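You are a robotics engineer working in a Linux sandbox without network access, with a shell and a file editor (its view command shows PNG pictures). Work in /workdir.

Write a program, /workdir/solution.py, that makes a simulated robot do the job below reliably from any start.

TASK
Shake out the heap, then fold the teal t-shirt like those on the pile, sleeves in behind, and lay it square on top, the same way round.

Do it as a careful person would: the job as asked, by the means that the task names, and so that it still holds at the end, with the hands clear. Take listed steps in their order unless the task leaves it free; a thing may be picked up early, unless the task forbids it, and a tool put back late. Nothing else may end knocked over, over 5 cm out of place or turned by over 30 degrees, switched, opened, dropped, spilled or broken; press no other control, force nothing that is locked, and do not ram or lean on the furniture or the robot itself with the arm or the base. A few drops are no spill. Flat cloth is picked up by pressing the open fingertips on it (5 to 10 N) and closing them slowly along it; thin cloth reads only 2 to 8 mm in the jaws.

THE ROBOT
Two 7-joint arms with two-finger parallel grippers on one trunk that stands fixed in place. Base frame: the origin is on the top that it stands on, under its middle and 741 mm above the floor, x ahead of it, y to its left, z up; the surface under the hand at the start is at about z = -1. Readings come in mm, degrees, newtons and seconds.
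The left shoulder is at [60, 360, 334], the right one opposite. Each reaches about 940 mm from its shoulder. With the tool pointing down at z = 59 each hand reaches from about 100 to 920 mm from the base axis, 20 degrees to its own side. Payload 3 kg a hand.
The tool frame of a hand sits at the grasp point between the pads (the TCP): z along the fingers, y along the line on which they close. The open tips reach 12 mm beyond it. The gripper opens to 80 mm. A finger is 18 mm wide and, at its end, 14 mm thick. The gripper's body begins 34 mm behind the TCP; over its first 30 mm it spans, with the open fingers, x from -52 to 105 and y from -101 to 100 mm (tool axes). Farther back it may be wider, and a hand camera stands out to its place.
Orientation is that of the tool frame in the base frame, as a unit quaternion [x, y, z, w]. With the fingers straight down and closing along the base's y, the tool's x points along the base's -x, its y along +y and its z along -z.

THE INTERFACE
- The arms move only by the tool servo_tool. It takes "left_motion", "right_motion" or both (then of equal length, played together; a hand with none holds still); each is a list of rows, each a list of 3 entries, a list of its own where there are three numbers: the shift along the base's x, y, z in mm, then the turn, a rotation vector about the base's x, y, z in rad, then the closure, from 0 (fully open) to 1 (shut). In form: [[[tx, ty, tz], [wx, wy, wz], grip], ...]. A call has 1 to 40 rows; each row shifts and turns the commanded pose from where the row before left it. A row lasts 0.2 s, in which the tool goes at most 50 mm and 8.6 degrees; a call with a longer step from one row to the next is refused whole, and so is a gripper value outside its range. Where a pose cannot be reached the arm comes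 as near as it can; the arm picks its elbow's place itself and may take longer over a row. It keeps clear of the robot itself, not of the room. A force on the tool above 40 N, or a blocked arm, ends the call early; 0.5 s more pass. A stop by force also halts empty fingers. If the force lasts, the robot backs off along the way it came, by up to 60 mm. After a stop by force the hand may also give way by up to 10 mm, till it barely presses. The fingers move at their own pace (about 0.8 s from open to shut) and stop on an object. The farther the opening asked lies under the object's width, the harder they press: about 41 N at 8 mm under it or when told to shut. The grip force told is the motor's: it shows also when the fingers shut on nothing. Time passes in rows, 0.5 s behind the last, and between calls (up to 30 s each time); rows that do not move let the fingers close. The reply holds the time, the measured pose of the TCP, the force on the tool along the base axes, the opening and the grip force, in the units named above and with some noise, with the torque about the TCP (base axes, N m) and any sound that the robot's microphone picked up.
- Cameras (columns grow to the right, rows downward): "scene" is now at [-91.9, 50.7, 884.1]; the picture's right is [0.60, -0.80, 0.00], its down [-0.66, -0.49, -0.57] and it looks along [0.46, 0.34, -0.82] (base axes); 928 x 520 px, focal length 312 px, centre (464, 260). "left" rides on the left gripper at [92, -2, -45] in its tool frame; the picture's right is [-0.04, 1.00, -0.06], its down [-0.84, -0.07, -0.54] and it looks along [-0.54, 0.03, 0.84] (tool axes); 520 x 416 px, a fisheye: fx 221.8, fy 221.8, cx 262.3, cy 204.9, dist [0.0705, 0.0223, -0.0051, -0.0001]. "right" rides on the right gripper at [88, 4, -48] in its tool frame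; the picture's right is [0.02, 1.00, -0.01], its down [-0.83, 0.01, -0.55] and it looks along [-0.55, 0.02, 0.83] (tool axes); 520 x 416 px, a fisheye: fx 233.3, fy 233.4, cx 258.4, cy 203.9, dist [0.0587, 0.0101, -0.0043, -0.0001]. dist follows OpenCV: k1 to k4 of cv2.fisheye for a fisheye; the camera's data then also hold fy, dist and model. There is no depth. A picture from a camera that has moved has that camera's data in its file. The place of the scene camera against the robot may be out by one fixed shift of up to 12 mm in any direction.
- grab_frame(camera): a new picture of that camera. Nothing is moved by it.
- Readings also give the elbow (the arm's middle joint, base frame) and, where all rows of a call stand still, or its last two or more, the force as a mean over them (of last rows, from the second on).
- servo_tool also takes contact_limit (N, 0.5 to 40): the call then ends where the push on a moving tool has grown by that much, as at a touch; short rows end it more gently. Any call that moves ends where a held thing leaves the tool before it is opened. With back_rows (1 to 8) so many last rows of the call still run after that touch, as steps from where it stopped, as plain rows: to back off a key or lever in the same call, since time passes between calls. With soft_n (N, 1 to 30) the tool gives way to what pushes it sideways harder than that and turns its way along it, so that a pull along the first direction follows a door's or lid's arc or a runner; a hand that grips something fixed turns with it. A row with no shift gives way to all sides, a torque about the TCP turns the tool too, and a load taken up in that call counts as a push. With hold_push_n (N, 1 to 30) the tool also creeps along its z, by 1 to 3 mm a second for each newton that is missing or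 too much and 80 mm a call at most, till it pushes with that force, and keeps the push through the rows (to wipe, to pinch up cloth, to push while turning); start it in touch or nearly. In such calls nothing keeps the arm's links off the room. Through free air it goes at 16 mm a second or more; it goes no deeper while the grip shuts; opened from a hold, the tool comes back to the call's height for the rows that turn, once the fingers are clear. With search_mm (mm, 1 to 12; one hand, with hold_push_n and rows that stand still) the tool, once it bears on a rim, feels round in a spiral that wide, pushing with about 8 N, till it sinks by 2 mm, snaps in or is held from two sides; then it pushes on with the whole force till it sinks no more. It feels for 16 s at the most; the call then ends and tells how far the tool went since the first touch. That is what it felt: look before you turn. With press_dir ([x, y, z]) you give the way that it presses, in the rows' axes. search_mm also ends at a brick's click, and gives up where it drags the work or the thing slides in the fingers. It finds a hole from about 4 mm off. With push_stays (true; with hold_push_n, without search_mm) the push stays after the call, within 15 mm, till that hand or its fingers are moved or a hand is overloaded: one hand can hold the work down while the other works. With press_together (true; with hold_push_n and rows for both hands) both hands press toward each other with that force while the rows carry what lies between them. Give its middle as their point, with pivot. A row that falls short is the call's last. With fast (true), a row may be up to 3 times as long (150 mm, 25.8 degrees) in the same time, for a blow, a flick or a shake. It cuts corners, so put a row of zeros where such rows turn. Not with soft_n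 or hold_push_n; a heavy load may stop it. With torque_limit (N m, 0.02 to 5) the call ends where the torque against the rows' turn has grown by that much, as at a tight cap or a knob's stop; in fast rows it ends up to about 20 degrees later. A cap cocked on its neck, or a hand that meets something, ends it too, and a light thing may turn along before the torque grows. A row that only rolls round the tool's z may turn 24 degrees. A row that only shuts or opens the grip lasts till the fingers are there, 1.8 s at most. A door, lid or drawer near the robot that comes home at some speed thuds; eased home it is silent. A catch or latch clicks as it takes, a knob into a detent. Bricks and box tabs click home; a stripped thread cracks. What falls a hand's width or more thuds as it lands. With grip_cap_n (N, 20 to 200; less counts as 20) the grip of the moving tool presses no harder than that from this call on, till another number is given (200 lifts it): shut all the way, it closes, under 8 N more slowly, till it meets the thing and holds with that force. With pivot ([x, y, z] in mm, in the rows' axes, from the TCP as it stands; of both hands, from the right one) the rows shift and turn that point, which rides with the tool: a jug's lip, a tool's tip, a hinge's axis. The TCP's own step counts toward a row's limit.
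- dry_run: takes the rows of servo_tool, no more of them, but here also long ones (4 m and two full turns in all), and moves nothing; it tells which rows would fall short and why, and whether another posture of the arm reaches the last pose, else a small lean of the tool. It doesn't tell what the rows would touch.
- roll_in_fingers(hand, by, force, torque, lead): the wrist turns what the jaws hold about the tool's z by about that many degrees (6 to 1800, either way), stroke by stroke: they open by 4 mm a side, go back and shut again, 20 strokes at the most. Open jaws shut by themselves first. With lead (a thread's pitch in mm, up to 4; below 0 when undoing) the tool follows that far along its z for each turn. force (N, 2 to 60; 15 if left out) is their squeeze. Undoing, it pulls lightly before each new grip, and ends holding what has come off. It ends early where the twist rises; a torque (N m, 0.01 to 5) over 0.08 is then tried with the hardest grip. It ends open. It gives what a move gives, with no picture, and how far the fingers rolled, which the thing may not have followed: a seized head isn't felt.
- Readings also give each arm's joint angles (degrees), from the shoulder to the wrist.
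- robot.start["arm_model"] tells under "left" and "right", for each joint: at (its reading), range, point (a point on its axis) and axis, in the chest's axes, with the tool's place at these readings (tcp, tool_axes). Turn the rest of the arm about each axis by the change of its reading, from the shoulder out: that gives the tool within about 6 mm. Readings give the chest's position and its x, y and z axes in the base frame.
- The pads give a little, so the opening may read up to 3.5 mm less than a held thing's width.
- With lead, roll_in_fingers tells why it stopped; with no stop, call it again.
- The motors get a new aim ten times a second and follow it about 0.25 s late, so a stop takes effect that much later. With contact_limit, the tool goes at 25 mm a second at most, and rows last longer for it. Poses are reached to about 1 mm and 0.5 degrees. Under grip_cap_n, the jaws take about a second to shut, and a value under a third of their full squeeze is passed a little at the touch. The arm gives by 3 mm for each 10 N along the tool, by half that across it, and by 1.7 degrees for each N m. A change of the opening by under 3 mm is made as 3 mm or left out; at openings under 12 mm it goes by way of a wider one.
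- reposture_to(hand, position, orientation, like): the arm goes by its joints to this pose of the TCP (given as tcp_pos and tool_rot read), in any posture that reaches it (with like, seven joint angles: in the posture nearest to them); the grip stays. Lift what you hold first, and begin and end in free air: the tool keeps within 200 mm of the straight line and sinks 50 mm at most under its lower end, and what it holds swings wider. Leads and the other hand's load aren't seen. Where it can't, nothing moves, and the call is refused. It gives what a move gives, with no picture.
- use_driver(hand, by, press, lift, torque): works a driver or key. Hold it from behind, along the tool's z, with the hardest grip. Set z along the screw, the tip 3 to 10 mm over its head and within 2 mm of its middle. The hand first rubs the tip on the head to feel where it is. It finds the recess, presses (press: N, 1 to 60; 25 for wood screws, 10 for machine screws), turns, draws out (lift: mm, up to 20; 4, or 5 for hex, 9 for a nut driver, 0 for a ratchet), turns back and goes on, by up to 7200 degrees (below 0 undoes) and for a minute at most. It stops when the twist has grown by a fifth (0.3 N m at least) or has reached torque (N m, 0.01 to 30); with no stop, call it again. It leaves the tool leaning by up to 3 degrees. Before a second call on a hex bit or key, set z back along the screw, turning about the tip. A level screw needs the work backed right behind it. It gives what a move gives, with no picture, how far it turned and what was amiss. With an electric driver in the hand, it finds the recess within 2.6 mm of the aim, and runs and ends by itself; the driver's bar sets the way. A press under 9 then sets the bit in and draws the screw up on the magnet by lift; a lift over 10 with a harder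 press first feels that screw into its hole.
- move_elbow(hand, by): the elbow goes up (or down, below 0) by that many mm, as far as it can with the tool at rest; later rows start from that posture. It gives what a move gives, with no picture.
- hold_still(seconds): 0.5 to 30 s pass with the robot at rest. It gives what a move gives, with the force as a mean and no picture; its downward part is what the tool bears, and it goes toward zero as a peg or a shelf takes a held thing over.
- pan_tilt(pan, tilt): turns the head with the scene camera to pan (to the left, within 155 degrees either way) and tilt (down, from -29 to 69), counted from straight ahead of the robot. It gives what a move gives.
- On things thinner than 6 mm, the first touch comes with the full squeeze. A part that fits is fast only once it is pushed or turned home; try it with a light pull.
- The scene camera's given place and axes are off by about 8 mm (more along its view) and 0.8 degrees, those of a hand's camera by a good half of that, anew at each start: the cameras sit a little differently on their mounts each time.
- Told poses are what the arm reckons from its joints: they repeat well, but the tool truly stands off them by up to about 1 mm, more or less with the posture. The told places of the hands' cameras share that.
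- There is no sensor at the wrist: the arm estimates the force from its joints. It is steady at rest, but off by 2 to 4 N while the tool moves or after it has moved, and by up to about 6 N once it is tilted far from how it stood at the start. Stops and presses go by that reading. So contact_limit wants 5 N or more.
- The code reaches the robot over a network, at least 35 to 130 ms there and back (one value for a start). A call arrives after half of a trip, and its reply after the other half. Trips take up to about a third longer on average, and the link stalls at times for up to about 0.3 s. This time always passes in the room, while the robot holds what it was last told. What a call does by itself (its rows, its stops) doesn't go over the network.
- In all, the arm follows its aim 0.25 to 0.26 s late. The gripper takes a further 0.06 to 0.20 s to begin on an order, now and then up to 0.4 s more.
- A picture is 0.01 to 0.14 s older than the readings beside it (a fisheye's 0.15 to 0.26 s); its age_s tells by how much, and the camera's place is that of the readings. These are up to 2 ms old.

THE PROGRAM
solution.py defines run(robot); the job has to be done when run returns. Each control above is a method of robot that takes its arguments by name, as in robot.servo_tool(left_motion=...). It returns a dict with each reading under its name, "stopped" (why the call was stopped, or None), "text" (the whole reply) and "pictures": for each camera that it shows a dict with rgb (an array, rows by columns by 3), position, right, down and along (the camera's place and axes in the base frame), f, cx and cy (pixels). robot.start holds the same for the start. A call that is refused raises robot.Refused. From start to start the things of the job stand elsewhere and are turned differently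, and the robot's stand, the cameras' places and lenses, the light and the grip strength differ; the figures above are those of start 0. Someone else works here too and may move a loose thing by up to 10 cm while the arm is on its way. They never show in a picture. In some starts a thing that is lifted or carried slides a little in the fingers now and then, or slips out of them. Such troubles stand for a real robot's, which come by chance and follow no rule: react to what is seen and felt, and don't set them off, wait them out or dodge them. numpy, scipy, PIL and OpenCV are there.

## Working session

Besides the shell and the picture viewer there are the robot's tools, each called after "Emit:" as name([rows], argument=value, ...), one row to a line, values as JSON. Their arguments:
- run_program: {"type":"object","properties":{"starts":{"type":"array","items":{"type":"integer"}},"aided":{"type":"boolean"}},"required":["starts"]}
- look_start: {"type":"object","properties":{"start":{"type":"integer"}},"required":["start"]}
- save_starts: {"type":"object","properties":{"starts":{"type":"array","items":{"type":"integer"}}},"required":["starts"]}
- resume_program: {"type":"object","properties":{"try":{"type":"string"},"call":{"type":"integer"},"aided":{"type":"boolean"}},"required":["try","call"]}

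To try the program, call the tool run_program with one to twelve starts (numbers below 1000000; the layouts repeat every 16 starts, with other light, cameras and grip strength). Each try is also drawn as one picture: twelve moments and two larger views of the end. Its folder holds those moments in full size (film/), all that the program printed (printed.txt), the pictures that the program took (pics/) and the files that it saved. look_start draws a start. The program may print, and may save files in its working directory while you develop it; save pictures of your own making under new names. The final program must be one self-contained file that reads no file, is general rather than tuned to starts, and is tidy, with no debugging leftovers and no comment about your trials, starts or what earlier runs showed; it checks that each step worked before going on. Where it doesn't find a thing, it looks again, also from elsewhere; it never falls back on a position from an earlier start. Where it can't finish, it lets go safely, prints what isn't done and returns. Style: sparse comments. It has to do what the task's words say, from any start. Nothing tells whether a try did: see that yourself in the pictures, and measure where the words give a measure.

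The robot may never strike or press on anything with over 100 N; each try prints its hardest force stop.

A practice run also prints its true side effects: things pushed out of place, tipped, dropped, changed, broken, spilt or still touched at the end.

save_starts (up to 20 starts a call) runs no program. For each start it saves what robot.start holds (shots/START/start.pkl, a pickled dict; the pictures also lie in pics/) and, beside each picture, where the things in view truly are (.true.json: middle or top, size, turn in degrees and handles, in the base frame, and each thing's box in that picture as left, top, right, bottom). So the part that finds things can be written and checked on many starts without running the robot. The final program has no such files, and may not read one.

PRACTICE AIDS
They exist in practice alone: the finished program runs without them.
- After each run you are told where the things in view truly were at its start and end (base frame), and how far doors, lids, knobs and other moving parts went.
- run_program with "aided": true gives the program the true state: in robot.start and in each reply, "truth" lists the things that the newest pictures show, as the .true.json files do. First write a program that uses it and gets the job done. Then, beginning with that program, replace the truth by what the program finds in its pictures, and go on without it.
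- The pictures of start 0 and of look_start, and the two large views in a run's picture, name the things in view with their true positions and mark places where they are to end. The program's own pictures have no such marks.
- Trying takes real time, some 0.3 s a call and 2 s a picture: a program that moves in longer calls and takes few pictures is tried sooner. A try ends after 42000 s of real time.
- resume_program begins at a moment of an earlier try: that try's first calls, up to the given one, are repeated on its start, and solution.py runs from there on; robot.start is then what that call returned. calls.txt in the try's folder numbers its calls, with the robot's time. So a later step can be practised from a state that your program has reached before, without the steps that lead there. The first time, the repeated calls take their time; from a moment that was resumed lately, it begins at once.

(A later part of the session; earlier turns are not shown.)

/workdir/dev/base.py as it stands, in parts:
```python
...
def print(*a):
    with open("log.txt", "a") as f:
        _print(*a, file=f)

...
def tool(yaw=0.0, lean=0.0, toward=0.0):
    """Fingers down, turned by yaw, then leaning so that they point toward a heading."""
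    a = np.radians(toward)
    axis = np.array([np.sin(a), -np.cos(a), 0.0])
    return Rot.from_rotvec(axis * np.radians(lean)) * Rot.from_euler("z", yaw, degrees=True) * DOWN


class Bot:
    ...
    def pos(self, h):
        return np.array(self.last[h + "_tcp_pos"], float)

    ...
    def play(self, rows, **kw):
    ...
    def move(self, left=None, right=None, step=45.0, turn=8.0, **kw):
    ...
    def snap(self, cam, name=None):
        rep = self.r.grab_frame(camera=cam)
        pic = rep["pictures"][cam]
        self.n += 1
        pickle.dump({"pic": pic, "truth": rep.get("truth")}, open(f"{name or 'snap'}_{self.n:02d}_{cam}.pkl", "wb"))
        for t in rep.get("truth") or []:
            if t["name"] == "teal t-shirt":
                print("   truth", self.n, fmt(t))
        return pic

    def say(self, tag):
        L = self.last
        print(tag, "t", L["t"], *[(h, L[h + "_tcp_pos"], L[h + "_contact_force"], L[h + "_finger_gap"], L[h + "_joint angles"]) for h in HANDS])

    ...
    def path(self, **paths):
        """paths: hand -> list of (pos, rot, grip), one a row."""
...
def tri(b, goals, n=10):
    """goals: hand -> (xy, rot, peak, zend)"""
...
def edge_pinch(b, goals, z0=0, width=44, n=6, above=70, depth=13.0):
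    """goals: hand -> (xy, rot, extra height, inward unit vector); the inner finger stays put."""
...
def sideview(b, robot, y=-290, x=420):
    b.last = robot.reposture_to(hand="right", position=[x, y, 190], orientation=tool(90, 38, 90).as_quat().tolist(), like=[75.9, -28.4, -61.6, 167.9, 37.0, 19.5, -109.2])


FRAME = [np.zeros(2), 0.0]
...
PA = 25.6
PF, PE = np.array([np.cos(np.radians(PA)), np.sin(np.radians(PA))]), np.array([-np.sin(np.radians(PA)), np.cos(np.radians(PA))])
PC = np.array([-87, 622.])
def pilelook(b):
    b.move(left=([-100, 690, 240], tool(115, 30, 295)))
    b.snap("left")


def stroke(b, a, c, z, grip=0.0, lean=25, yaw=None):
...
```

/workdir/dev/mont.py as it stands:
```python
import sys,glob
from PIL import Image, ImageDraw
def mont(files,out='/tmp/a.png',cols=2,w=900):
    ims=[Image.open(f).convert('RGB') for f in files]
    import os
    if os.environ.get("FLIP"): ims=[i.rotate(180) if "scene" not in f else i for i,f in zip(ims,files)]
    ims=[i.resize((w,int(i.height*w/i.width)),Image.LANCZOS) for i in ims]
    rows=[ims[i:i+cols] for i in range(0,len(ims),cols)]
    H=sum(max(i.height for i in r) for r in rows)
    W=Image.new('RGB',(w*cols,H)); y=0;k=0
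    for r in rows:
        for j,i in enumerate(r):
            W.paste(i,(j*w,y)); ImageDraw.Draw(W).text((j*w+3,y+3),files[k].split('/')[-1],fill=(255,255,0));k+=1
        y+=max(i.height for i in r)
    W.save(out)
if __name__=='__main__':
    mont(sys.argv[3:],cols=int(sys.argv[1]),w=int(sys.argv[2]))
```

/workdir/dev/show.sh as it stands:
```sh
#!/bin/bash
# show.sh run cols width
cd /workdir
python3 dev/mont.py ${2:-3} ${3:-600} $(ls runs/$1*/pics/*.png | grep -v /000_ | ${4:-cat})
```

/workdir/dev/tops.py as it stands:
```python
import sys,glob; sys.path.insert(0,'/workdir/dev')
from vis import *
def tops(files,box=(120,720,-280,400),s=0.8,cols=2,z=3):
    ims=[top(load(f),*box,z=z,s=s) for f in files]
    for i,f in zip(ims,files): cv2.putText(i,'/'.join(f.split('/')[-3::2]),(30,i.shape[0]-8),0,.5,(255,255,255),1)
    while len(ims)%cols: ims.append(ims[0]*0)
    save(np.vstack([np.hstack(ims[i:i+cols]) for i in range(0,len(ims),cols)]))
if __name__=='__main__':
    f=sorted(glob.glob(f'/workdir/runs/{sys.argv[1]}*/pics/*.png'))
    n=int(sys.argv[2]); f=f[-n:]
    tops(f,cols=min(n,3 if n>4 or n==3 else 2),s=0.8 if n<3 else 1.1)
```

```bash
cd /workdir; cut -c1-200 runs/042*/log.txt | sed "s/('right.*//"; dev/show.sh 042 4 420 "tail -n 7"
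```

```text
go t 270.3 ('left', [-96.1, 640.6, 57.5], [2.5, -1.5, 2.2], 59.9, [-55.9, 15.6, -55.6, 158.2, 27.3, 31.3, -22.4]) 
   truth 1 corners (-100,90,34)(-118,-29,56)(78,-65,42)(105,104,33) own (95,88,45)(71,-28,50)(0,-24,43)(29,-69,42) neck (94,53,47) top 68 open 0.24
pinch t 279.2 ('left', [-96.3, 640.6, 59.7], [0.5, -1.1, 0.3], 7.7, [-55.2, 14.9, -56.7, 158.5, 26.3, 31.3, -21.7]) 
   truth 2 corners (-97,87,27)(-100,-19,56)(79,-60,47)(105,91,48) own (92,75,53)(67,-23,49)(0,-25,40)(29,-69,43) neck (82,37,48) top 79 open 0.20
go t 281.6 ('left', [-87.2, 621.5, 220.8], [0.2, -1.0, -0.4], 7.6, [-70.9, -37.9, -50.1, 158.8, -29.2, 67.4, 21.4]) 
   truth 3 corners (-76,67,89)(-79,-30,96)(58,-64,125)(85,32,77) own (88,18,49)(69,-40,100)(19,-72,69)(30,-67,42) neck (3,8,120) top 233 open 0.12
go t 285.4 ('left', [-86.4, 621.9, 109.6], [2.7, -1.9, 0.3], 7.6, [-55.0, -15.0, -70.0, 163.1, -24.9, 40.4, 14.8]) 
   truth 4 corners (-67,88,40)(-83,-34,38)(69,-83,50)(90,58,48) own (90,18,40)(76,-51,47)(29,-71,40)(30,-67,38) neck (1,14,44) top 122 open 0.17
go t 286.9 ('left', [-87.8, 621.6, 70.5], [0.7, -1.0, 1.7], 7.6, [-38.6, 11.9, -73.4, 162.9, 23.6, 30.6, -19.7]) 
   truth 5 corners (-70,83,46)(-85,-34,38)(68,-85,48)(89,56,48) own (88,16,40)(75,-50,46)(28,-73,39)(29,-68,36) neck (6,11,31) top 99 open 0.17
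   truth 6 corners (-69,85,45)(-84,-35,37)(66,-91,41)(90,59,46) own (90,16,40)(75,-55,47)(29,-72,39)(30,-68,36) neck (7,11,38) top 100 open 0.18
go t 289.7 ('left', [-86.8, 622.0, 130.5], [0.2, -0.9, -0.5], 79.9, [-0.8, 24.3, -110.3, 162.4, 31.3, 47.4, -26.0]) 
   truth 7 corners (-69,85,44)(-79,-41,42)(65,-91,40)(90,61,46) own (89,17,40)(75,-55,48)(29,-72,38)(29,-67,36) neck (7,11,39) top 101 open 0.18
```

View /tmp/a.png

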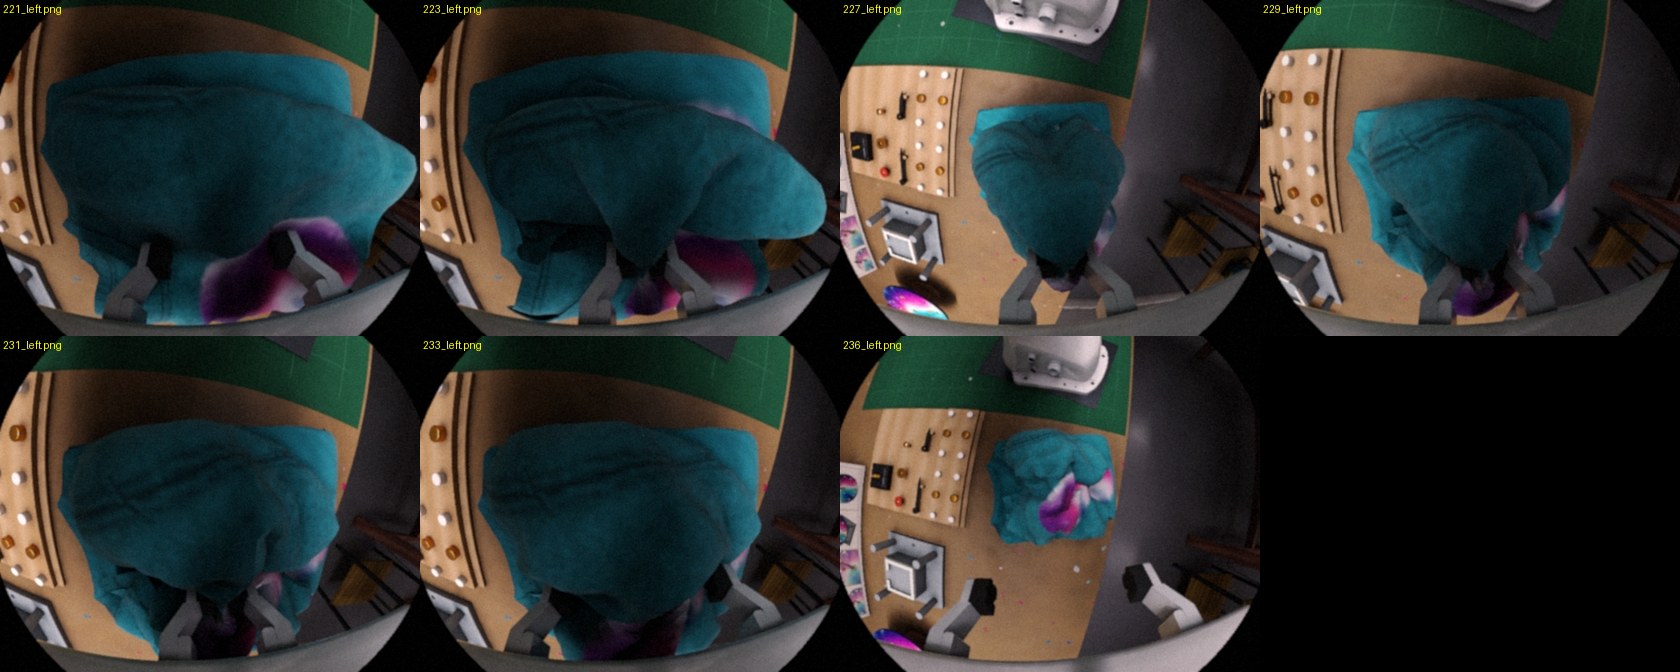

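```bash
cd /workdir; grep truth runs/029*/log.txt | tail -n 1; cat >> dev/base.py <<'E'


def topview(b, robot):
    b.last = robot.reposture_to(hand="right", position=[480, 70, 350], orientation=tool(0, 25, 180).as_quat().tolist(), like=[45, 20, 0, 90, 0, 60, 45])
    b.snap("right")
    return b.t


def carry_lay(b, robot, t0=5):
    FRAME[:] = PC, PA
    b.path(left=[([60 + 400 * np.cos(a), 360 + 400 * np.sin(a), 300], tool(yaw), None) for a, yaw in zip(np.radians(np.linspace(-35, 112, 28)), np.linspace(-170, PA, 28))])
    b.say("carry")
    def go(*pts):
        b.path(left=[([*(PC + t0 * PF + s * PE), 36 + z], tool(PA, l, PA - 90), None) for s, z, l in pts])
        b.say("go")
    go((90, 240, 0), (85, 210, 0), (82, 180, 0))
    b.last = robot.hold_still(seconds=1)
    b.snap("left")
    go((82, 152, 0), (76, 140, 2), (58, 132, 7), (35, 124, 13), (10, 112, 20))
    b.snap("left")
    go((-15, 96, 26), (-33, 78, 31), (-45, 60, 33), (-50, 50, 33))
    b.snap("left")
    b.move(left=(b.pos("left") + [*(-12 * PE), 7], None, .5))
    b.move(left=(None, None, .5))
    go((-70, 60, 38), (-50, 110, 40))
    b.move(left=([*(PC + 60 * PE), 200], tool(PA, 20, PA - 90)))
    pilelook(b)
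E
sed -i 's/print("   truth", self.n, fmt(t))/print("   truth", self.n, fmt(t)); self.t = t/' dev/base.py
cat > dev/e37.py <<'E'

A = np.radians(3.0)
EU, EV = np.array([-np.sin(A), np.cos(A)]), -np.array([np.cos(A), np.sin(A)])

def run(robot):
    b = Bot(robot)
    b.move(left=([260, 150, 110],))
    b.last = robot.reposture_to(hand="left", position=[400, 400, 350], orientation=tool(0, 20, 180).as_quat().tolist(), like=[0, -20, 0, 140, 0, 80, 0])
    t = topview(b, robot)
    N = np.array(t["neck"][:2])
    P = lambda u, v: (N + u * EU - v * EV).tolist()
    cr, cl = sorted([np.array(c[:2]) for c in t["own_corners"][2:]], key=lambda c: c[1])
    vr, vl = (N - cr) @ EV, (N - cl) @ EV
    print(vr, vl)
    q = cr + [10, 20]
    b.move(right=([*q, 200], tool(15, 15, 195)))
    edge_pinch(b, {"right": (q, tool(15, 15, 195), 2.5, [-.26, .97])})
    tri(b, {"right": (P(78, vr), tool(-10, 5, 170), 100, 30)})
    b.move(right=(None, None, .6))
    b.move(right=(b.pos("right") + [0, 25, 6],), step=20)
    b.move(right=(b.pos("right") + [0, 0, 90],))
    topview(b, robot)
    q = cl + [10, -20]
    b.move(right=([420, -200, 300], tool(20)), left=([330, 260, 200], tool(-15, 15, 165)))
    edge_pinch(b, {"left": (q, tool(-15, 15, 165), 2.5, [-.26, -.97])})
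    tri(b, {"left": (P(2, 95), tool(15, 5, 195), 80, 36)})
    b.move(left=(None, None, .6))
    b.move(left=(b.pos("left") + [0, -35, 4],), step=20)
    b.move(left=(b.pos("left") + [0, 0, 90],))
    b.move(left=([380, 330, 300],))
    t = topview(b, robot)
E
cat dev/base.py dev/e37.py > solution.py
```

```text
   truth None {'corners': [[298.0, -197.0, 6.0], [425.0, -126.0, 4.0], [405.0, 198.0, 0.0], [270.0, 267.0, 12.0]], 'top_z': 20.0, 'own_corners': [[226.0, 191.0, 17.0], [245.0, -109.0, 20.0], [295.0, -187.0, 5.0], [265.0, 261.0, 6.0]], 'lies_open': 0.53, 'neck': [211.0, 35.0, 1.0]}
```

Emit:
resume_program(try="029_start0", call=100, aided=true)

```text
start 0: the program ran to its end; ended at 194 s after 27 calls; force stops 1, the hardest at 50 N; side effects: none; picture: runs/043_start0/film.png
truly, at the start (base frame, mm): teal t-shirt middle [365.0, 460.0, 31.0], its own corners (two of the hem, then the upper outer ends) [[289.0, 437.0, 0.0], [357.0, 462.0, 0.0], [436.0, 376.0, 0.0], [294.0, 522.0, 0.0]], the middle of its top edge [451.0, 458.0, 4.0], 21% lying open; centre cap middle [239.0, 645.0, 18.0], turned 101.0 degrees; clock movement middle [296.0, 733.0, 31.0], turned -79.0 degrees; hour hand middle [192.0, 622.0, 16.0], turned -169.0 degrees; hour marker middle [158.0, 558.0, 15.0], turned 101.0 degrees; dial nut middle [227.0, 704.0, 16.0], turned 101.0 degrees; quarter marker middle [150.0, 598.0, 15.0], turned 101.0 degrees; clock parts board middle [214.0, 671.0, 8.0], turned -79.0 degrees; yellow towel middle [488.0, -278.0, 23.0], its own corners [[384.0, -259.0, 21.0], [464.0, -347.0, 0.0], [582.0, -244.0, 0.0], [415.0, -225.0, 0.0]], 19% lying open; hour marker middle [143.0, 637.0, 15.0], turned 101.0 degrees; hour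 marker middle [117.0, 550.0, 15.0], turned 101.0 degrees
truly, at the end (base frame, mm): teal t-shirt middle [320.0, 55.0, 15.0], its own corners (two of the hem, then the upper outer ends) [[243.0, 51.0, 9.0], [239.0, 0.0, 16.0], [284.0, 80.0, 23.0], [291.0, 22.0, 40.0]], the middle of its top edge [211.0, 35.0, 1.0], 22% lying open; hour marker middle [158.0, 558.0, 15.0], turned 101.0 degrees; hour marker middle [117.0, 550.0, 15.0], turned 101.0 degrees; centre cap middle [239.0, 645.0, 18.0], turned 101.0 degrees
```

```bash
cd /workdir; grep -v "^low\|^tri" runs/043*/log.txt | cut -c1-200 ; tail -n 1 runs/043*/calls.txt; python3 dev/tops.py 043 3
```

```text
   truth 1 corners (298,-197,6)(425,-126,4)(405,198,0)(270,267,12) own (226,191,17)(245,-109,20)(295,-187,5)(265,261,6) neck (211,35,1) top 20 open 0.53
72.26629863345067 65.7539209876523
pinch t 165.8 ('left', [400.0, 400.3, 349.6], [0.0, -0.9, -1.8], 36.4, [-1.6, -24.2, -3.6, 138.3, -3.1, 85.8, -3.8]) ('right', [300.2, -148.4, 16.1], [2.7, -3.2, 1.3], 4.0, [15.6, 17.9, 20.4, 158.6, -
   truth 2 corners (203,-13,3)(425,9,33)(404,199,11)(270,267,12) own (224,191,16)(238,13,21)(274,140,24)(265,261,6) neck (211,35,1) top 41 open 0.34
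pinch t 182.5 ('left', [270.0, 222.3, 16.1], [0.1, 0.6, 0.8], 4.0, [18.6, 12.7, 12.6, 169.7, 6.4, 12.2, 9.8]) ('right', [420.4, -200.1, 300.1], [-1.3, 0.8, 1.3], 31.9, [8.6, -25.6, 15.0, 148.9, 7.4, 5
   truth 3 corners (201,-12,1)(428,-7,20)(417,138,12)(206,110,6) own (243,51,9)(239,0,16)(284,80,23)(291,22,40) neck (211,35,1) top 57 open 0.22
127 194.3 s grab_frame
```

View /tmp/a.png

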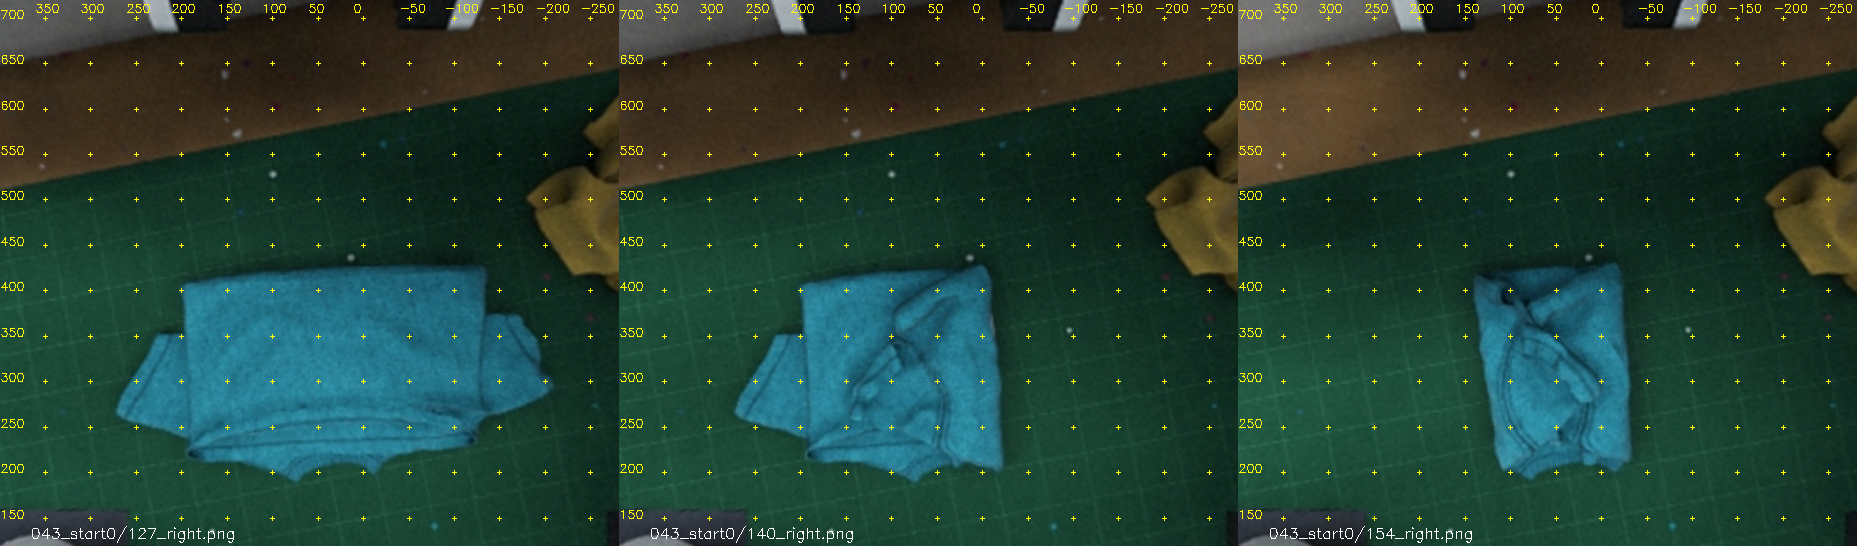

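```bash
cd /workdir; cat > dev/e38.py <<'E'

def run(robot):
    b = Bot(robot)
    RL = tool(-177, 8, 93)
    sideview(b, robot)
    b.last = robot.reposture_to(hand="left", position=[305, 0, 160], orientation=RL.as_quat().tolist(), like=[50, 0, 0, 150, 0, 30, -127])
    w = 70
    g0 = 1 - w / 80
    x, y = 305, 2
    b.move(left=([x, y, 90], RL, g0))
    b.move(left=([x, y, 40], RL, g0), step=20)
    b.move(left=([x, y, 20], RL, g0), step=5)
    b.say("low")
    b.snap("left")
    b.play({"left": [[[0, 0, .3], [0, 0, 0], float(g)] for g in np.linspace(g0, 1, 9)[1:]] + [[[0, 0, 0], [0, 0, 0], 1]]})
    b.say("pinch")
    b.path(left=[([x, y + d, z], None, None) for d, z in ((2, 50), (14, 85), (36, 120), (61, 145))])
    b.move(left=([400, 40, 250], tool(-177)), step=25)
    b.say("up")
    b.snap("right")
    carry_lay(b, robot)
    stroke(b, (15, 60), (-110, -65), 50, .6)
    pilelook(b)
    stroke(b, (0, 0), (0, -70), 38)
    pilelook(b)
E
cat dev/base.py dev/e38.py > solution.py
```

```text
(no output)
```

Emit:
resume_program(try="043_start0", call=127, aided=true)

```text
start 0: the program ran to its end; ended at 253 s after 32 calls; force stops 0; side effects: none; picture: runs/044_start0/film.png
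truly, at the start (base frame, mm): teal t-shirt middle [365.0, 460.0, 31.0], its own corners (two of the hem, then the upper outer ends) [[289.0, 437.0, 0.0], [357.0, 462.0, 0.0], [436.0, 376.0, 0.0], [294.0, 522.0, 0.0]], the middle of its top edge [451.0, 458.0, 4.0], 21% lying open; centre cap middle [239.0, 645.0, 18.0], turned 101.0 degrees; clock movement middle [296.0, 733.0, 31.0], turned -79.0 degrees; hour hand middle [192.0, 622.0, 16.0], turned -169.0 degrees; hour marker middle [158.0, 558.0, 15.0], turned 101.0 degrees; dial nut middle [227.0, 704.0, 16.0], turned 101.0 degrees; quarter marker middle [150.0, 598.0, 15.0], turned 101.0 degrees; clock parts board middle [214.0, 671.0, 8.0], turned -79.0 degrees; yellow towel middle [488.0, -278.0, 23.0], its own corners [[384.0, -259.0, 21.0], [464.0, -347.0, 0.0], [582.0, -244.0, 0.0], [415.0, -225.0, 0.0]], 19% lying open; hour marker middle [143.0, 637.0, 15.0], turned 101.0 degrees; hour marker middle [117.0, 550.0, 15.0], turned 101.0 degrees
truly, at the end (base frame, mm): teal t-shirt middle [-73.0, 561.0, 47.0], its own corners (two of the hem, then the upper outer ends) [[11.0, 582.0, 44.0], [20.0, 535.0, 26.0], [-40.0, 598.0, 50.0], [-50.0, 511.0, 0.0]], the middle of its top edge [26.0, 593.0, 40.0], 20% lying open; yellow towel middle [488.0, -278.0, 23.0], its own corners [[384.0, -259.0, 21.0], [464.0, -347.0, 0.0], [582.0, -244.0, 0.0], [415.0, -225.0, 0.0]], 19% lying open; folded teal t-shirt middle [-76.0, 628.0, 27.0]; folded teal t-shirt middle [-73.0, 637.0, 8.0]; quarter marker middle [86.0, 708.0, 15.0], turned 101.0 degrees; hour marker middle [79.0, 747.0, 15.0], turned 101.0 degrees; hour marker middle [94.0, 668.0, 15.0], turned 101.0 degrees; hour marker middle [101.0, 629.0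, 15.0], turned 101.0 degrees; quarter marker middle [128.0, 715.0, 15.0], turned 101.0 degrees; hour marker middle [120.0, 755.0, 15.0], turned 101.0 degrees; quarter marker middle [109.0, 590.0, 15.0], turned 101.0 degrees; hour marker middle [135.0, 676.0, 15.0], turned 101.0 degrees; hour marker middle [143.0, 637.0, 15.0], turned 101.0 degrees; hour marker middle [117.0, 550.0, 15.0], turned 101.0 degrees; quarter marker middle [150.0, 598.0, 15.0], turned 101.0 degrees; minute hand middle [171.0, 733.0, 16.0], turned -169.0 degrees
```

```bash
cd /workdir; cut -c1-200 runs/044*/log.txt | sed "s/('right.*//"; dev/show.sh 044 4 420 "tail -n 8"
```

```text
low t 207.1 ('left', [305.3, 1.9, 20.6], [-0.3, -1.4, 1.6], 69.8, [55.6, 23.5, -0.2, 142.9, -11.4, 20.7, -110.9]) 
   truth 1 corners (201,-12,1)(428,-6,21)(416,137,15)(206,108,9) own (242,50,8)(239,1,18)(285,76,21)(293,29,28) neck (211,35,1) top 58 open 0.22
pinch t 211.2 ('left', [306.0, 2.3, 24.5], [1.3, -1.7, 5.3], 10.8, [55.7, 22.9, -0.4, 143.0, -11.7, 21.1, -110.5]) 
up t 214.4 ('left', [400.8, 39.5, 249.7], [0.1, -0.2, -2.3], 10.4, [46.9, -7.1, -3.5, 139.9, -1.1, 47.4, -132.7]) 
   truth 2 corners (293,16,140)(502,-10,212)(504,95,167)(302,44,146) own (337,34,209)(338,21,243)(374,54,174)(387,41,252) neck (318,0,183) top 269 open 0.10
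carry t 222.0 ('left', [-89.7, 730.9, 300.9], [1.9, -1.8, -2.6], 10.3, [-57.4, -38.2, -51.2, 146.5, -32.5, 63.4, -60.5]) 
go t 224.0 ('left', [-118.4, 697.5, 215.4], [1.2, -0.8, -1.3], 10.3, [-58.8, -34.7, -62.4, 154.6, -40.4, 51.2, -62.3]) 
   truth 3 corners (-92,137,169)(-98,31,129)(102,77,106)(112,103,105) own (67,90,167)(70,96,207)(33,70,132)(20,79,218) neck (85,118,149) top 233 open 0.10
go t 227.3 ('left', [-86.5, 633.9, 147.9], [0.9, 0.1, -0.9], 10.3, [-49.9, -27.4, -73.4, 156.9, -31.4, 57.6, -68.0]) 
   truth 4 corners (-77,88,60)(-101,-20,61)(76,-2,83)(118,44,54) own (69,14,106)(68,29,135)(33,7,69)(21,9,152) neck (93,28,91) top 166 open 0.13
go t 228.9 ('left', [-62.0, 579.3, 85.6], [1.6, 0.7, 0.8], 10.1, [-25.0, -18.6, -99.9, 159.1, -25.4, 55.3, -72.7]) 
   truth 5 corners (-100,50,43)(-104,-38,32)(59,-70,80)(116,15,59) own (69,-49,59)(65,-33,76)(32,-22,45)(19,-49,90) neck (91,-21,47) top 103 open 0.15
go t 232.3 ('left', [-61.3, 579.0, 146.5], [-0.2, -0.6, -0.5], 40.1, [-42.0, -21.5, -79.6, 154.7, -20.4, 73.1, -73.7]) 
   truth 6 corners (-100,49,43)(-104,-38,32)(79,-97,54)(116,16,58) own (69,-63,53)(72,-77,60)(33,-22,47)(-15,-116,0) neck (92,-23,46) top 109 open 0.19
stroke t 242.9 ('left', [-158.5, 515.1, 136.1], [2.6, -0.4, -1.7], 32.0, [-81.2, -30.9, -60.1, 168.2, -58.9, 61.0, -18.8]) 
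   truth 7 corners (-99,49,41)(-121,-64,64)(70,-119,52)(116,6,56) own (69,-68,52)(66,-95,61)(33,-23,48)(-15,-116,0) neck (89,-35,44) top 79 open 0.20
stroke t 250.4 ('left', [-57.5, 558.9, 136.5], [1.4, -0.9, -1.9], 79.9, [-73.1, -26.9, -54.3, 168.2, -27.3, 57.9, 17.2]) 
   truth 8 corners (-101,28,54)(-127,-95,45)(79,-133,22)(101,-1,42) own (71,-78,44)(58,-124,26)(32,-41,50)(-14,-116,0) neck (89,-74,40) top 71 open 0.20
```

View /tmp/a.png

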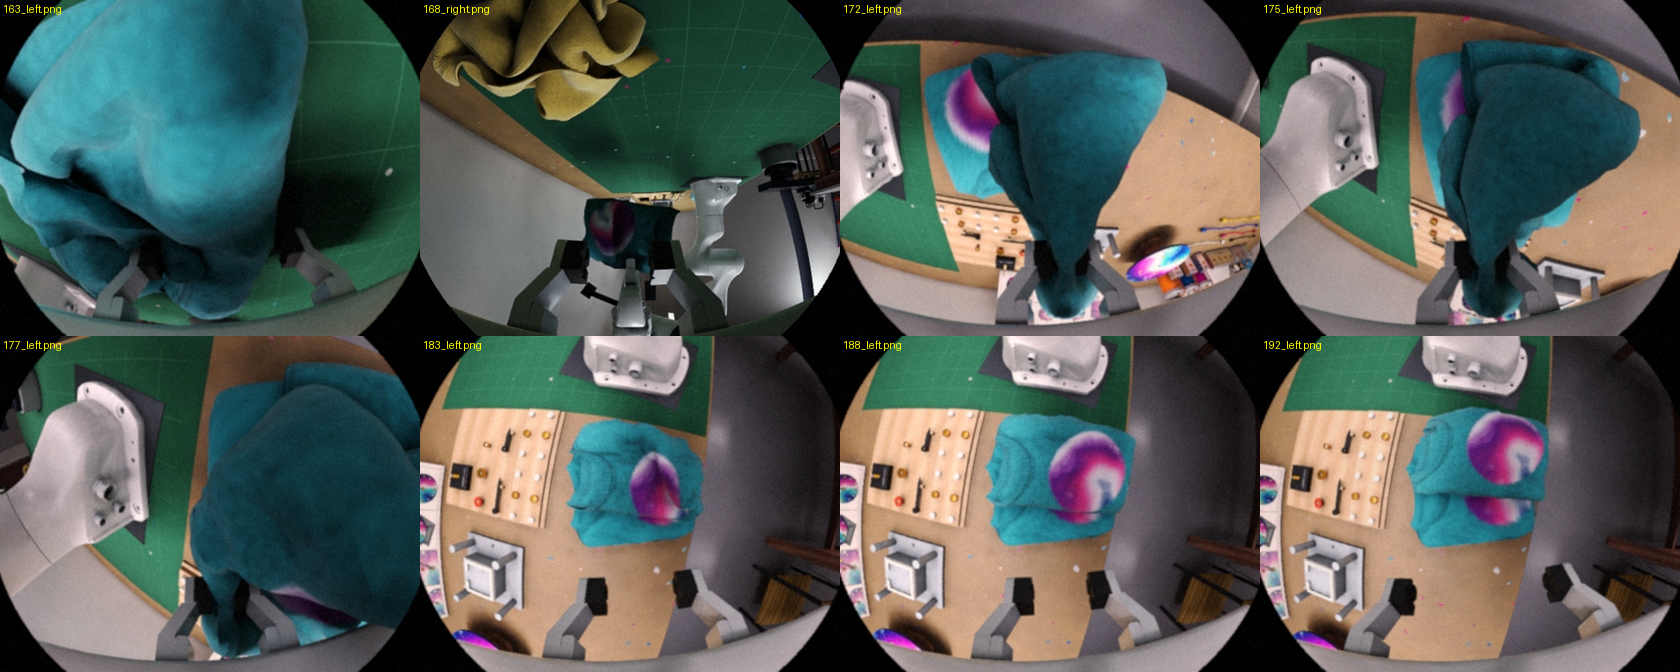

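```bash
cd /workdir; cat >> dev/base.py <<'E'


def firm(b, h, xy, R, width, push=8, z=22, n=6):
    g0 = 1 - width / 80
    b.move(**{h: ([*xy, 80], R, g0)})
    b.move(**{h: ([*xy, z + 12], R, g0)}, step=25)
    b.move(**{h: ([*xy, z], R, g0)}, step=6)
    b.play({h: [[[0, 0, 0], [0, 0, 0], g0]] * 6}, hold_push_n=push, press_dir=[0, 0, -1])
    b.say("low")
    b.snap(h)
    b.play({h: [[[.1 * (-1) ** i, 0, 0], [0, 0, 0], float(g)] for i, g in enumerate([*np.linspace(g0, 1, n + 1)[1:], 1])]}, hold_push_n=push, press_dir=[0, 0, -1])
    b.say("pinch")
    b.snap(h)
E
cat > dev/e39.py <<'E'

def run(robot):
    b = Bot(robot)
    firm(b, "left", (318, 49), tool(-87, 4, 3), 58, z=26)
    p = b.pos("left")
    b.path(left=[(p + [x, 0, z], None, None) for x, z in ((2, 30), (12, 65), (30, 100), (55, 135), (90, 165))])
    b.move(left=([420, 50, 250], tool(-87)), step=25)
    b.say("up")
    b.snap("right")
    b.move(left=([420, 50, 250], tool(-20)))
    b.snap("right")
    b.move(left=([420, 50, 250], tool(-150)))
    b.snap("right")
    b.move(left=([420, 50, 250], tool(-80)))
E
cat dev/base.py dev/e39.py > solution.py; sed -n '130,137p' runs/037*/calls.txt
```

```text
130 216.7 s servo_tool
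131 217.7 s servo_tool
132 217.8 s grab_frame
133 222.1 s reposture_to
134 226.2 s reposture_to
135 227.8 s servo_tool
136 228.8 s servo_tool
137 230.0 s servo_tool
```

Emit:
resume_program(try="037_start0", call=134, aided=true)

```text
start 0: the program ran to its end; ended at 248 s after 15 calls; force stops 1, the hardest at 50 N; side effects: class tee is still touched; picture: runs/045_start0/film.png
truly, at the start (base frame, mm): teal t-shirt middle [365.0, 460.0, 31.0], its own corners (two of the hem, then the upper outer ends) [[289.0, 437.0, 0.0], [357.0, 462.0, 0.0], [436.0, 376.0, 0.0], [294.0, 522.0, 0.0]], the middle of its top edge [451.0, 458.0, 4.0], 21% lying open; centre cap middle [239.0, 645.0, 18.0], turned 101.0 degrees; clock movement middle [296.0, 733.0, 31.0], turned -79.0 degrees; hour hand middle [192.0, 622.0, 16.0], turned -169.0 degrees; hour marker middle [158.0, 558.0, 15.0], turned 101.0 degrees; dial nut middle [227.0, 704.0, 16.0], turned 101.0 degrees; quarter marker middle [150.0, 598.0, 15.0], turned 101.0 degrees; clock parts board middle [214.0, 671.0, 8.0], turned -79.0 degrees; yellow towel middle [488.0, -278.0, 23.0], its own corners [[384.0, -259.0, 21.0], [464.0, -347.0, 0.0], [582.0, -244.0, 0.0], [415.0, -225.0, 0.0]], 19% lying open; hour marker middle [143.0, 637.0, 15.0], turned 101.0 degrees; hour marker middle [117.0, 550.0, 15.0], turned 101.0 degrees
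truly, at the end (base frame, mm): teal t-shirt middle [423.0, 45.0, 170.0], its own corners (two of the hem, then the upper outer ends) [[396.0, 48.0, 175.0], [411.0, 34.0, 193.0], [425.0, 84.0, 194.0], [426.0, 4.0, 206.0]], the middle of its top edge [419.0, 50.0, 209.0], 12% lying open; yellow towel middle [488.0, -278.0, 23.0], its own corners [[384.0, -259.0, 21.0], [464.0, -347.0, 0.0], [582.0, -244.0, 0.0], [415.0, -225.0, 0.0]], 19% lying open
```

```bash
cd /workdir; cut -c1-200 runs/045*/log.txt | sed "s/('right.*//"; dev/show.sh 045 3 520 "tail -n 5"
```

```text
low t 231.8 ('left', [318.8, 48.8, 17.8], [0.0, -1.5, 5.4], 58.3, [40.5, 22.3, 2.9, 150.5, -41.7, 6.1, -2.0]) 
   truth 1 corners (273,-37,9)(475,-36,19)(461,137,13)(252,120,13) own (249,89,1)(269,16,1)(354,90,9)(364,6,7) neck (277,48,0) top 31 open 0.26
pinch t 235.7 ('left', [319.1, 48.0, 16.8], [-0.9, -0.1, 8.0], 4.7, [41.8, 22.6, 1.7, 150.3, -42.5, 5.7, -0.8]) 
   truth 2 corners (272,-32,10)(453,-33,21)(446,131,16)(244,102,5) own (254,71,1)(279,29,2)(346,91,11)(352,6,7) neck (298,49,0) top 38 open 0.23
up t 239.0 ('left', [419.4, 49.4, 249.7], [1.3, -0.6, -1.5], 4.7, [19.9, -6.2, 20.7, 138.5, 3.3, 47.7, -48.9]) 
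   truth 3 corners (361,-10,223)(459,-40,110)(486,107,114)(378,108,204) own (388,49,184)(406,35,198)(425,85,199)(423,5,210) neck (418,51,211) top 263 open 0.13
   truth 4 corners (351,50,196)(444,-27,222)(518,40,109)(405,133,109) own (411,25,179)(429,34,196)(393,70,196)(465,32,208) neck (421,49,210) top 262 open 0.12
   truth 5 corners (343,76,217)(364,-27,108)(495,15,108)(450,113,198) own (405,75,178)(399,53,195)(451,60,195)(380,26,208) neck (418,52,210) top 263 open 0.12
```

View /tmp/a.png

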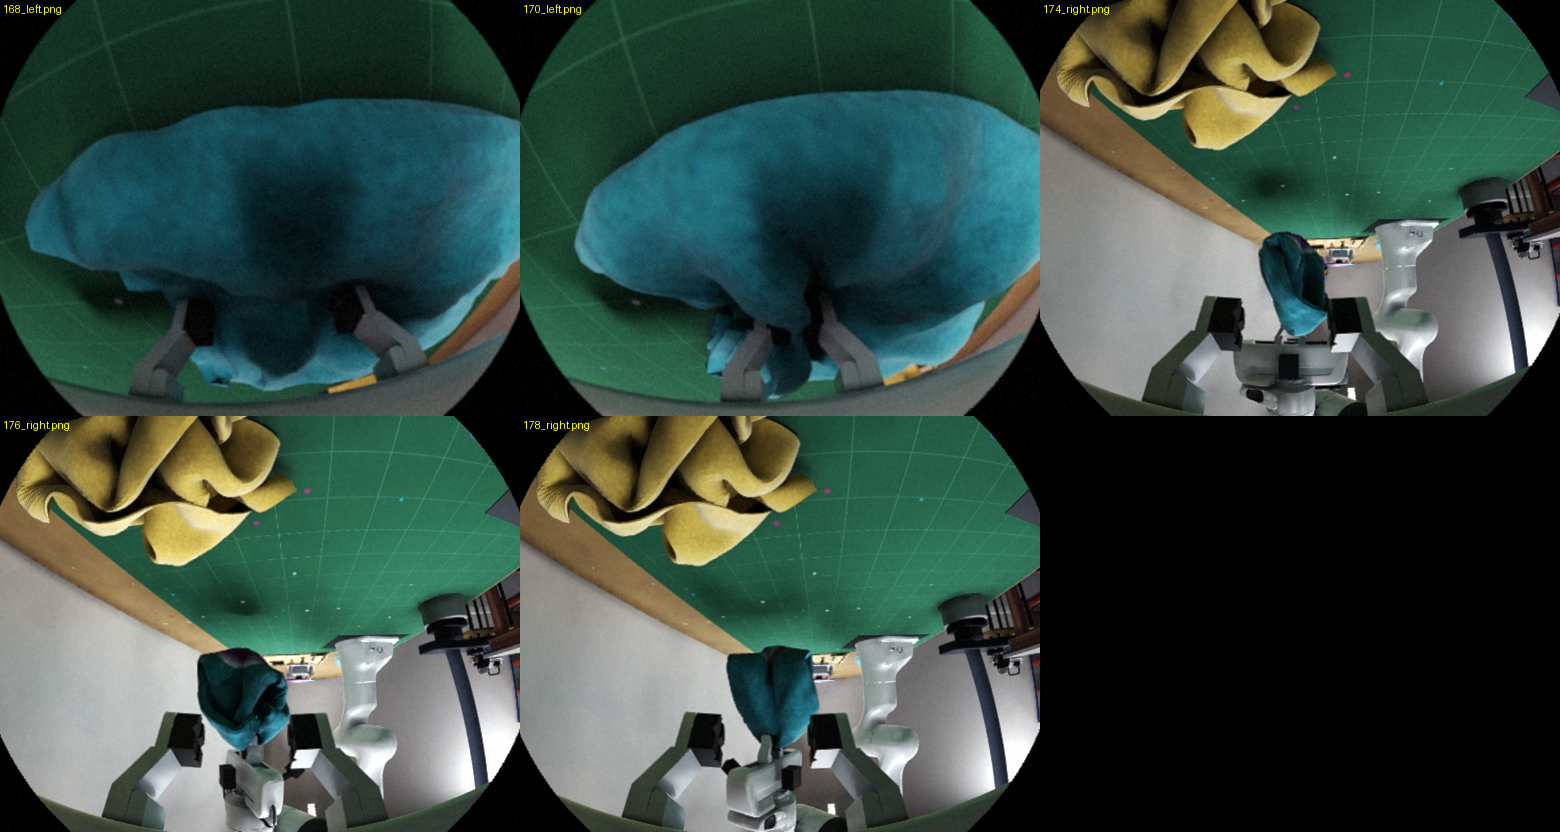

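```bash
cd /workdir; cat > dev/e40.py <<'E'

def run(robot):
    b = Bot(robot)
    FRAME[:] = PC, PA
    b.path(left=[([60 + 400 * np.cos(a), 360 + 400 * np.sin(a), 300], tool(yaw), None) for a, yaw in zip(np.radians(np.linspace(-35, 125, 28)), np.linspace(-75, PA + 90, 28))])
    b.say("carry")
    def go(*pts):
        b.path(left=[([*(PC + t * PF), 36 + z], tool(PA + 90, l, PA + 180), None) for t, z, l in pts])
        b.say("go")
    go((-100, 230, 0), (-105, 200, 0), (-105, 170, 0))
    b.last = robot.hold_still(seconds=1)
    b.snap("left")
    go((-105, 146, 0), (-100, 136, 5), (-80, 128, 12), (-55, 120, 20), (-30, 106, 26))
    b.snap("left")
    go((-5, 88, 30), (20, 68, 30), (40, 50, 25), (50, 36, 15))
    b.snap("left")
    b.move(left=(b.pos("left") + [*(12 * PF), 0], None, .5))
    b.move(left=(None, None, .5))
    b.snap("left")
    go((80, 36, 8), (100, 36, 4), (120, 38, 0), (135, 42, 0), (135, 90, 0))
    pilelook(b)
E
cat dev/base.py dev/e40.py > solution.py; tail -n 1 runs/045*/calls.txt
```

```text
149 248.2 s servo_tool
```

Emit:
resume_program(try="045_start0", call=149, aided=true)

```text
start 0: the program ran to its end; ended at 267 s after 14 calls; force stops 0; side effects: none; picture: runs/046_start0/film.png
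truly, at the start (base frame, mm): teal t-shirt middle [365.0, 460.0, 31.0], its own corners (two of the hem, then the upper outer ends) [[289.0, 437.0, 0.0], [357.0, 462.0, 0.0], [436.0, 376.0, 0.0], [294.0, 522.0, 0.0]], the middle of its top edge [451.0, 458.0, 4.0], 21% lying open; centre cap middle [239.0, 645.0, 18.0], turned 101.0 degrees; clock movement middle [296.0, 733.0, 31.0], turned -79.0 degrees; hour hand middle [192.0, 622.0, 16.0], turned -169.0 degrees; hour marker middle [158.0, 558.0, 15.0], turned 101.0 degrees; dial nut middle [227.0, 704.0, 16.0], turned 101.0 degrees; quarter marker middle [150.0, 598.0, 15.0], turned 101.0 degrees; clock parts board middle [214.0, 671.0, 8.0], turned -79.0 degrees; yellow towel middle [488.0, -278.0, 23.0], its own corners [[384.0, -259.0, 21.0], [464.0, -347.0, 0.0], [582.0, -244.0, 0.0], [415.0, -225.0, 0.0]], 19% lying open; hour marker middle [143.0, 637.0, 15.0], turned 101.0 degrees; hour marker middle [117.0, 550.0, 15.0], turned 101.0 degrees
truly, at the end (base frame, mm): teal t-shirt middle [-108.0, 617.0, 56.0], its own corners (two of the hem, then the upper outer ends) [[-86.0, 616.0, 50.0], [-38.0, 637.0, 42.0], [-76.0, 590.0, 62.0], [-102.0, 670.0, 62.0]], the middle of its top edge [-72.0, 633.0, 50.0], 20% lying open; yellow towel middle [488.0, -278.0, 23.0], its own corners [[384.0, -259.0, 21.0], [464.0, -347.0, 0.0], [582.0, -244.0, 0.0], [415.0, -225.0, 0.0]], 19% lying open; folded teal t-shirt middle [-76.0, 629.0, 27.0]; quarter marker middle [86.0, 708.0, 15.0], turned 101.0 degrees; hour marker middle [79.0, 747.0, 15.0], turned 101.0 degrees; hour marker middle [94.0, 668.0, 15.0], turned 101.0 degrees; hour marker middle [101.0, 629.0, 15.0], turned 101.0 degrees; quarter marker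 middle [128.0, 715.0, 15.0], turned 101.0 degrees; hour marker middle [120.0, 755.0, 15.0], turned 101.0 degrees; quarter marker middle [109.0, 590.0, 15.0], turned 101.0 degrees; hour marker middle [135.0, 676.0, 15.0], turned 101.0 degrees; hour marker middle [143.0, 637.0, 15.0], turned 101.0 degrees; hour marker middle [117.0, 550.0, 15.0], turned 101.0 degrees; quarter marker middle [150.0, 598.0, 15.0], turned 101.0 degrees; minute hand middle [171.0, 733.0, 16.0], turned -169.0 degrees; hour marker middle [158.0, 558.0, 15.0], turned 101.0 degrees
```

```bash
cd /workdir; cut -c1-200 runs/046*/log.txt | sed "s/('right.*//"; dev/show.sh 046 3 520 "tail -n 5"
```

```text
carry t 255.1 ('left', [-169.7, 687.4, 300.3], [2.7, -0.4, -0.9], 4.1, [-80.9, -31.9, -42.0, 147.3, -24.6, 59.7, 10.6]) 
go t 256.7 ('left', [-181.4, 576.7, 205.9], [2.4, -0.9, -0.1], 4.1, [-94.7, -39.2, -50.3, 165.1, -39.3, 49.8, 5.7]) 
   truth 1 corners (-181,-26,61)(-70,-58,156)(-37,36,171)(-136,88,64) own (-79,-4,130)(-93,13,147)(-118,-28,149)(-101,48,161) neck (-102,1,165) top 219 open 0.11
go t 260.1 ('left', [-114.0, 608.8, 141.6], [2.2, -0.7, -1.5], 4.1, [-91.1, -18.2, -28.7, 169.1, -58.0, 42.1, 46.3]) 
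   truth 2 corners (-129,90,38)(-161,-40,39)(-12,-57,81)(19,43,85) own (-27,-4,58)(-34,7,81)(-62,-30,93)(-45,47,98) neck (-44,1,103) top 153 open 0.16
go t 261.9 ('left', [-42.0, 644.7, 72.6], [1.1, -2.2, 0.9], 4.1, [-85.8, 0.7, -25.8, 167.4, -49.5, 19.3, 51.8]) 
   truth 3 corners (-94,92,53)(-105,-44,85)(30,-72,51)(67,47,37) own (4,-4,48)(54,-6,39)(3,-30,62)(13,51,60) neck (24,5,46) top 101 open 0.19
   truth 4 corners (-96,94,48)(-112,-50,75)(28,-73,51)(65,47,38) own (0,-5,49)(52,-7,41)(-2,-32,63)(8,50,62) neck (20,4,49) top 93 open 0.19
go t 265.4 ('left', [33.7, 681.3, 125.8], [0.5, -2.4, -1.5], 40.1, [-81.5, -12.0, -15.8, 170.1, -9.0, 21.6, 27.1]) 
   truth 5 corners (-97,94,47)(-114,-54,67)(41,-68,49)(69,41,47) own (-1,-5,50)(50,-7,42)(-3,-33,62)(7,49,62) neck (18,3,50) top 87 open 0.20
```

View /tmp/a.png

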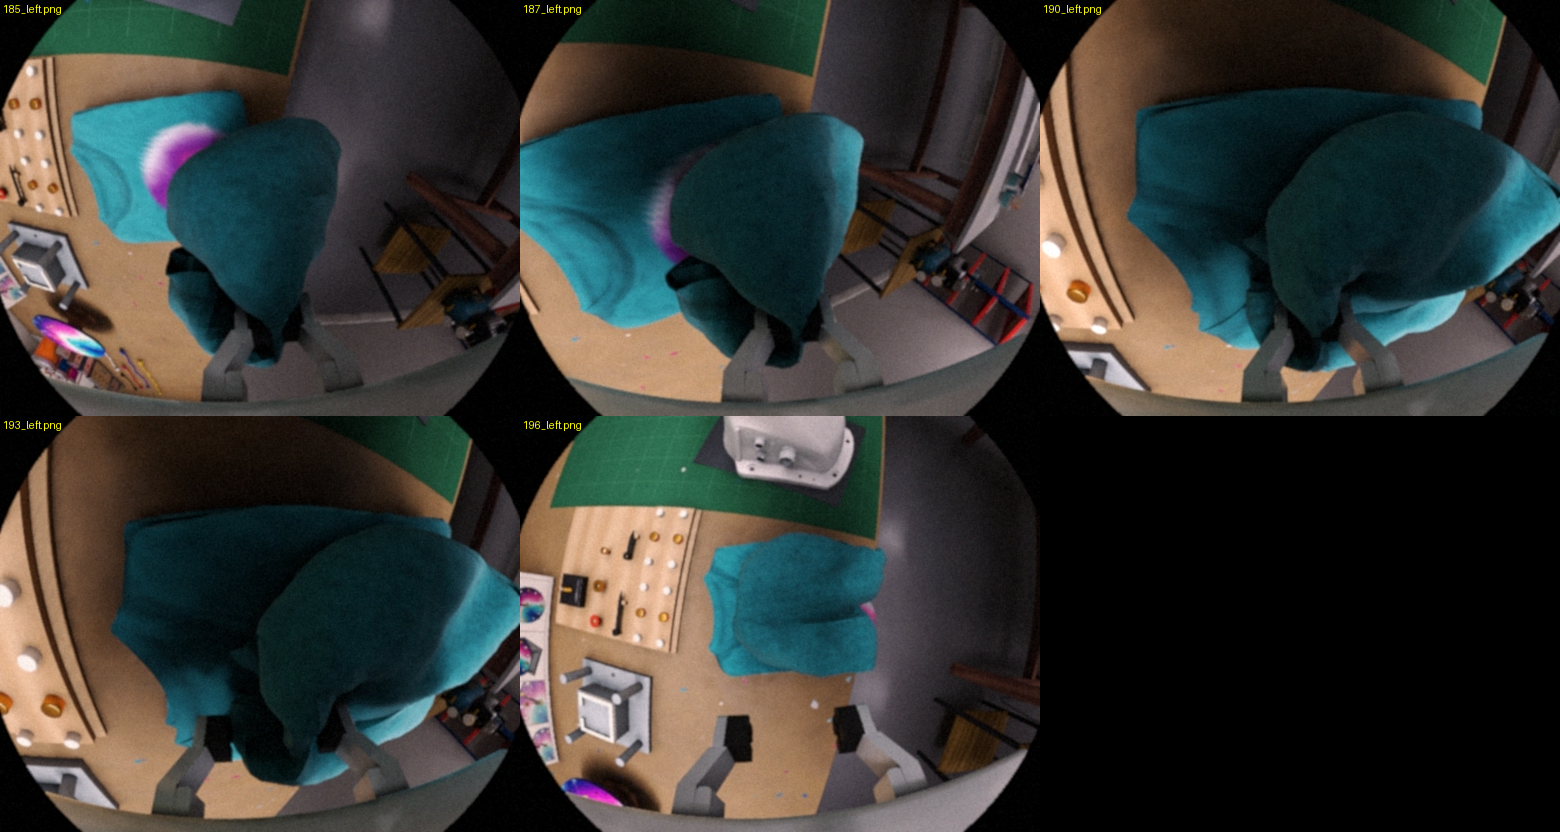

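```bash
cd /workdir; sed -i 's/PA + 90/PA - 90/g; s/    pilelook(b)/    b.move(left=([*(PC + 40 * PE), 220], tool(PA)))\n    pilelook(b)/' dev/e40.py; cat dev/base.py dev/e40.py > solution.py
```

```text
(no output)
```

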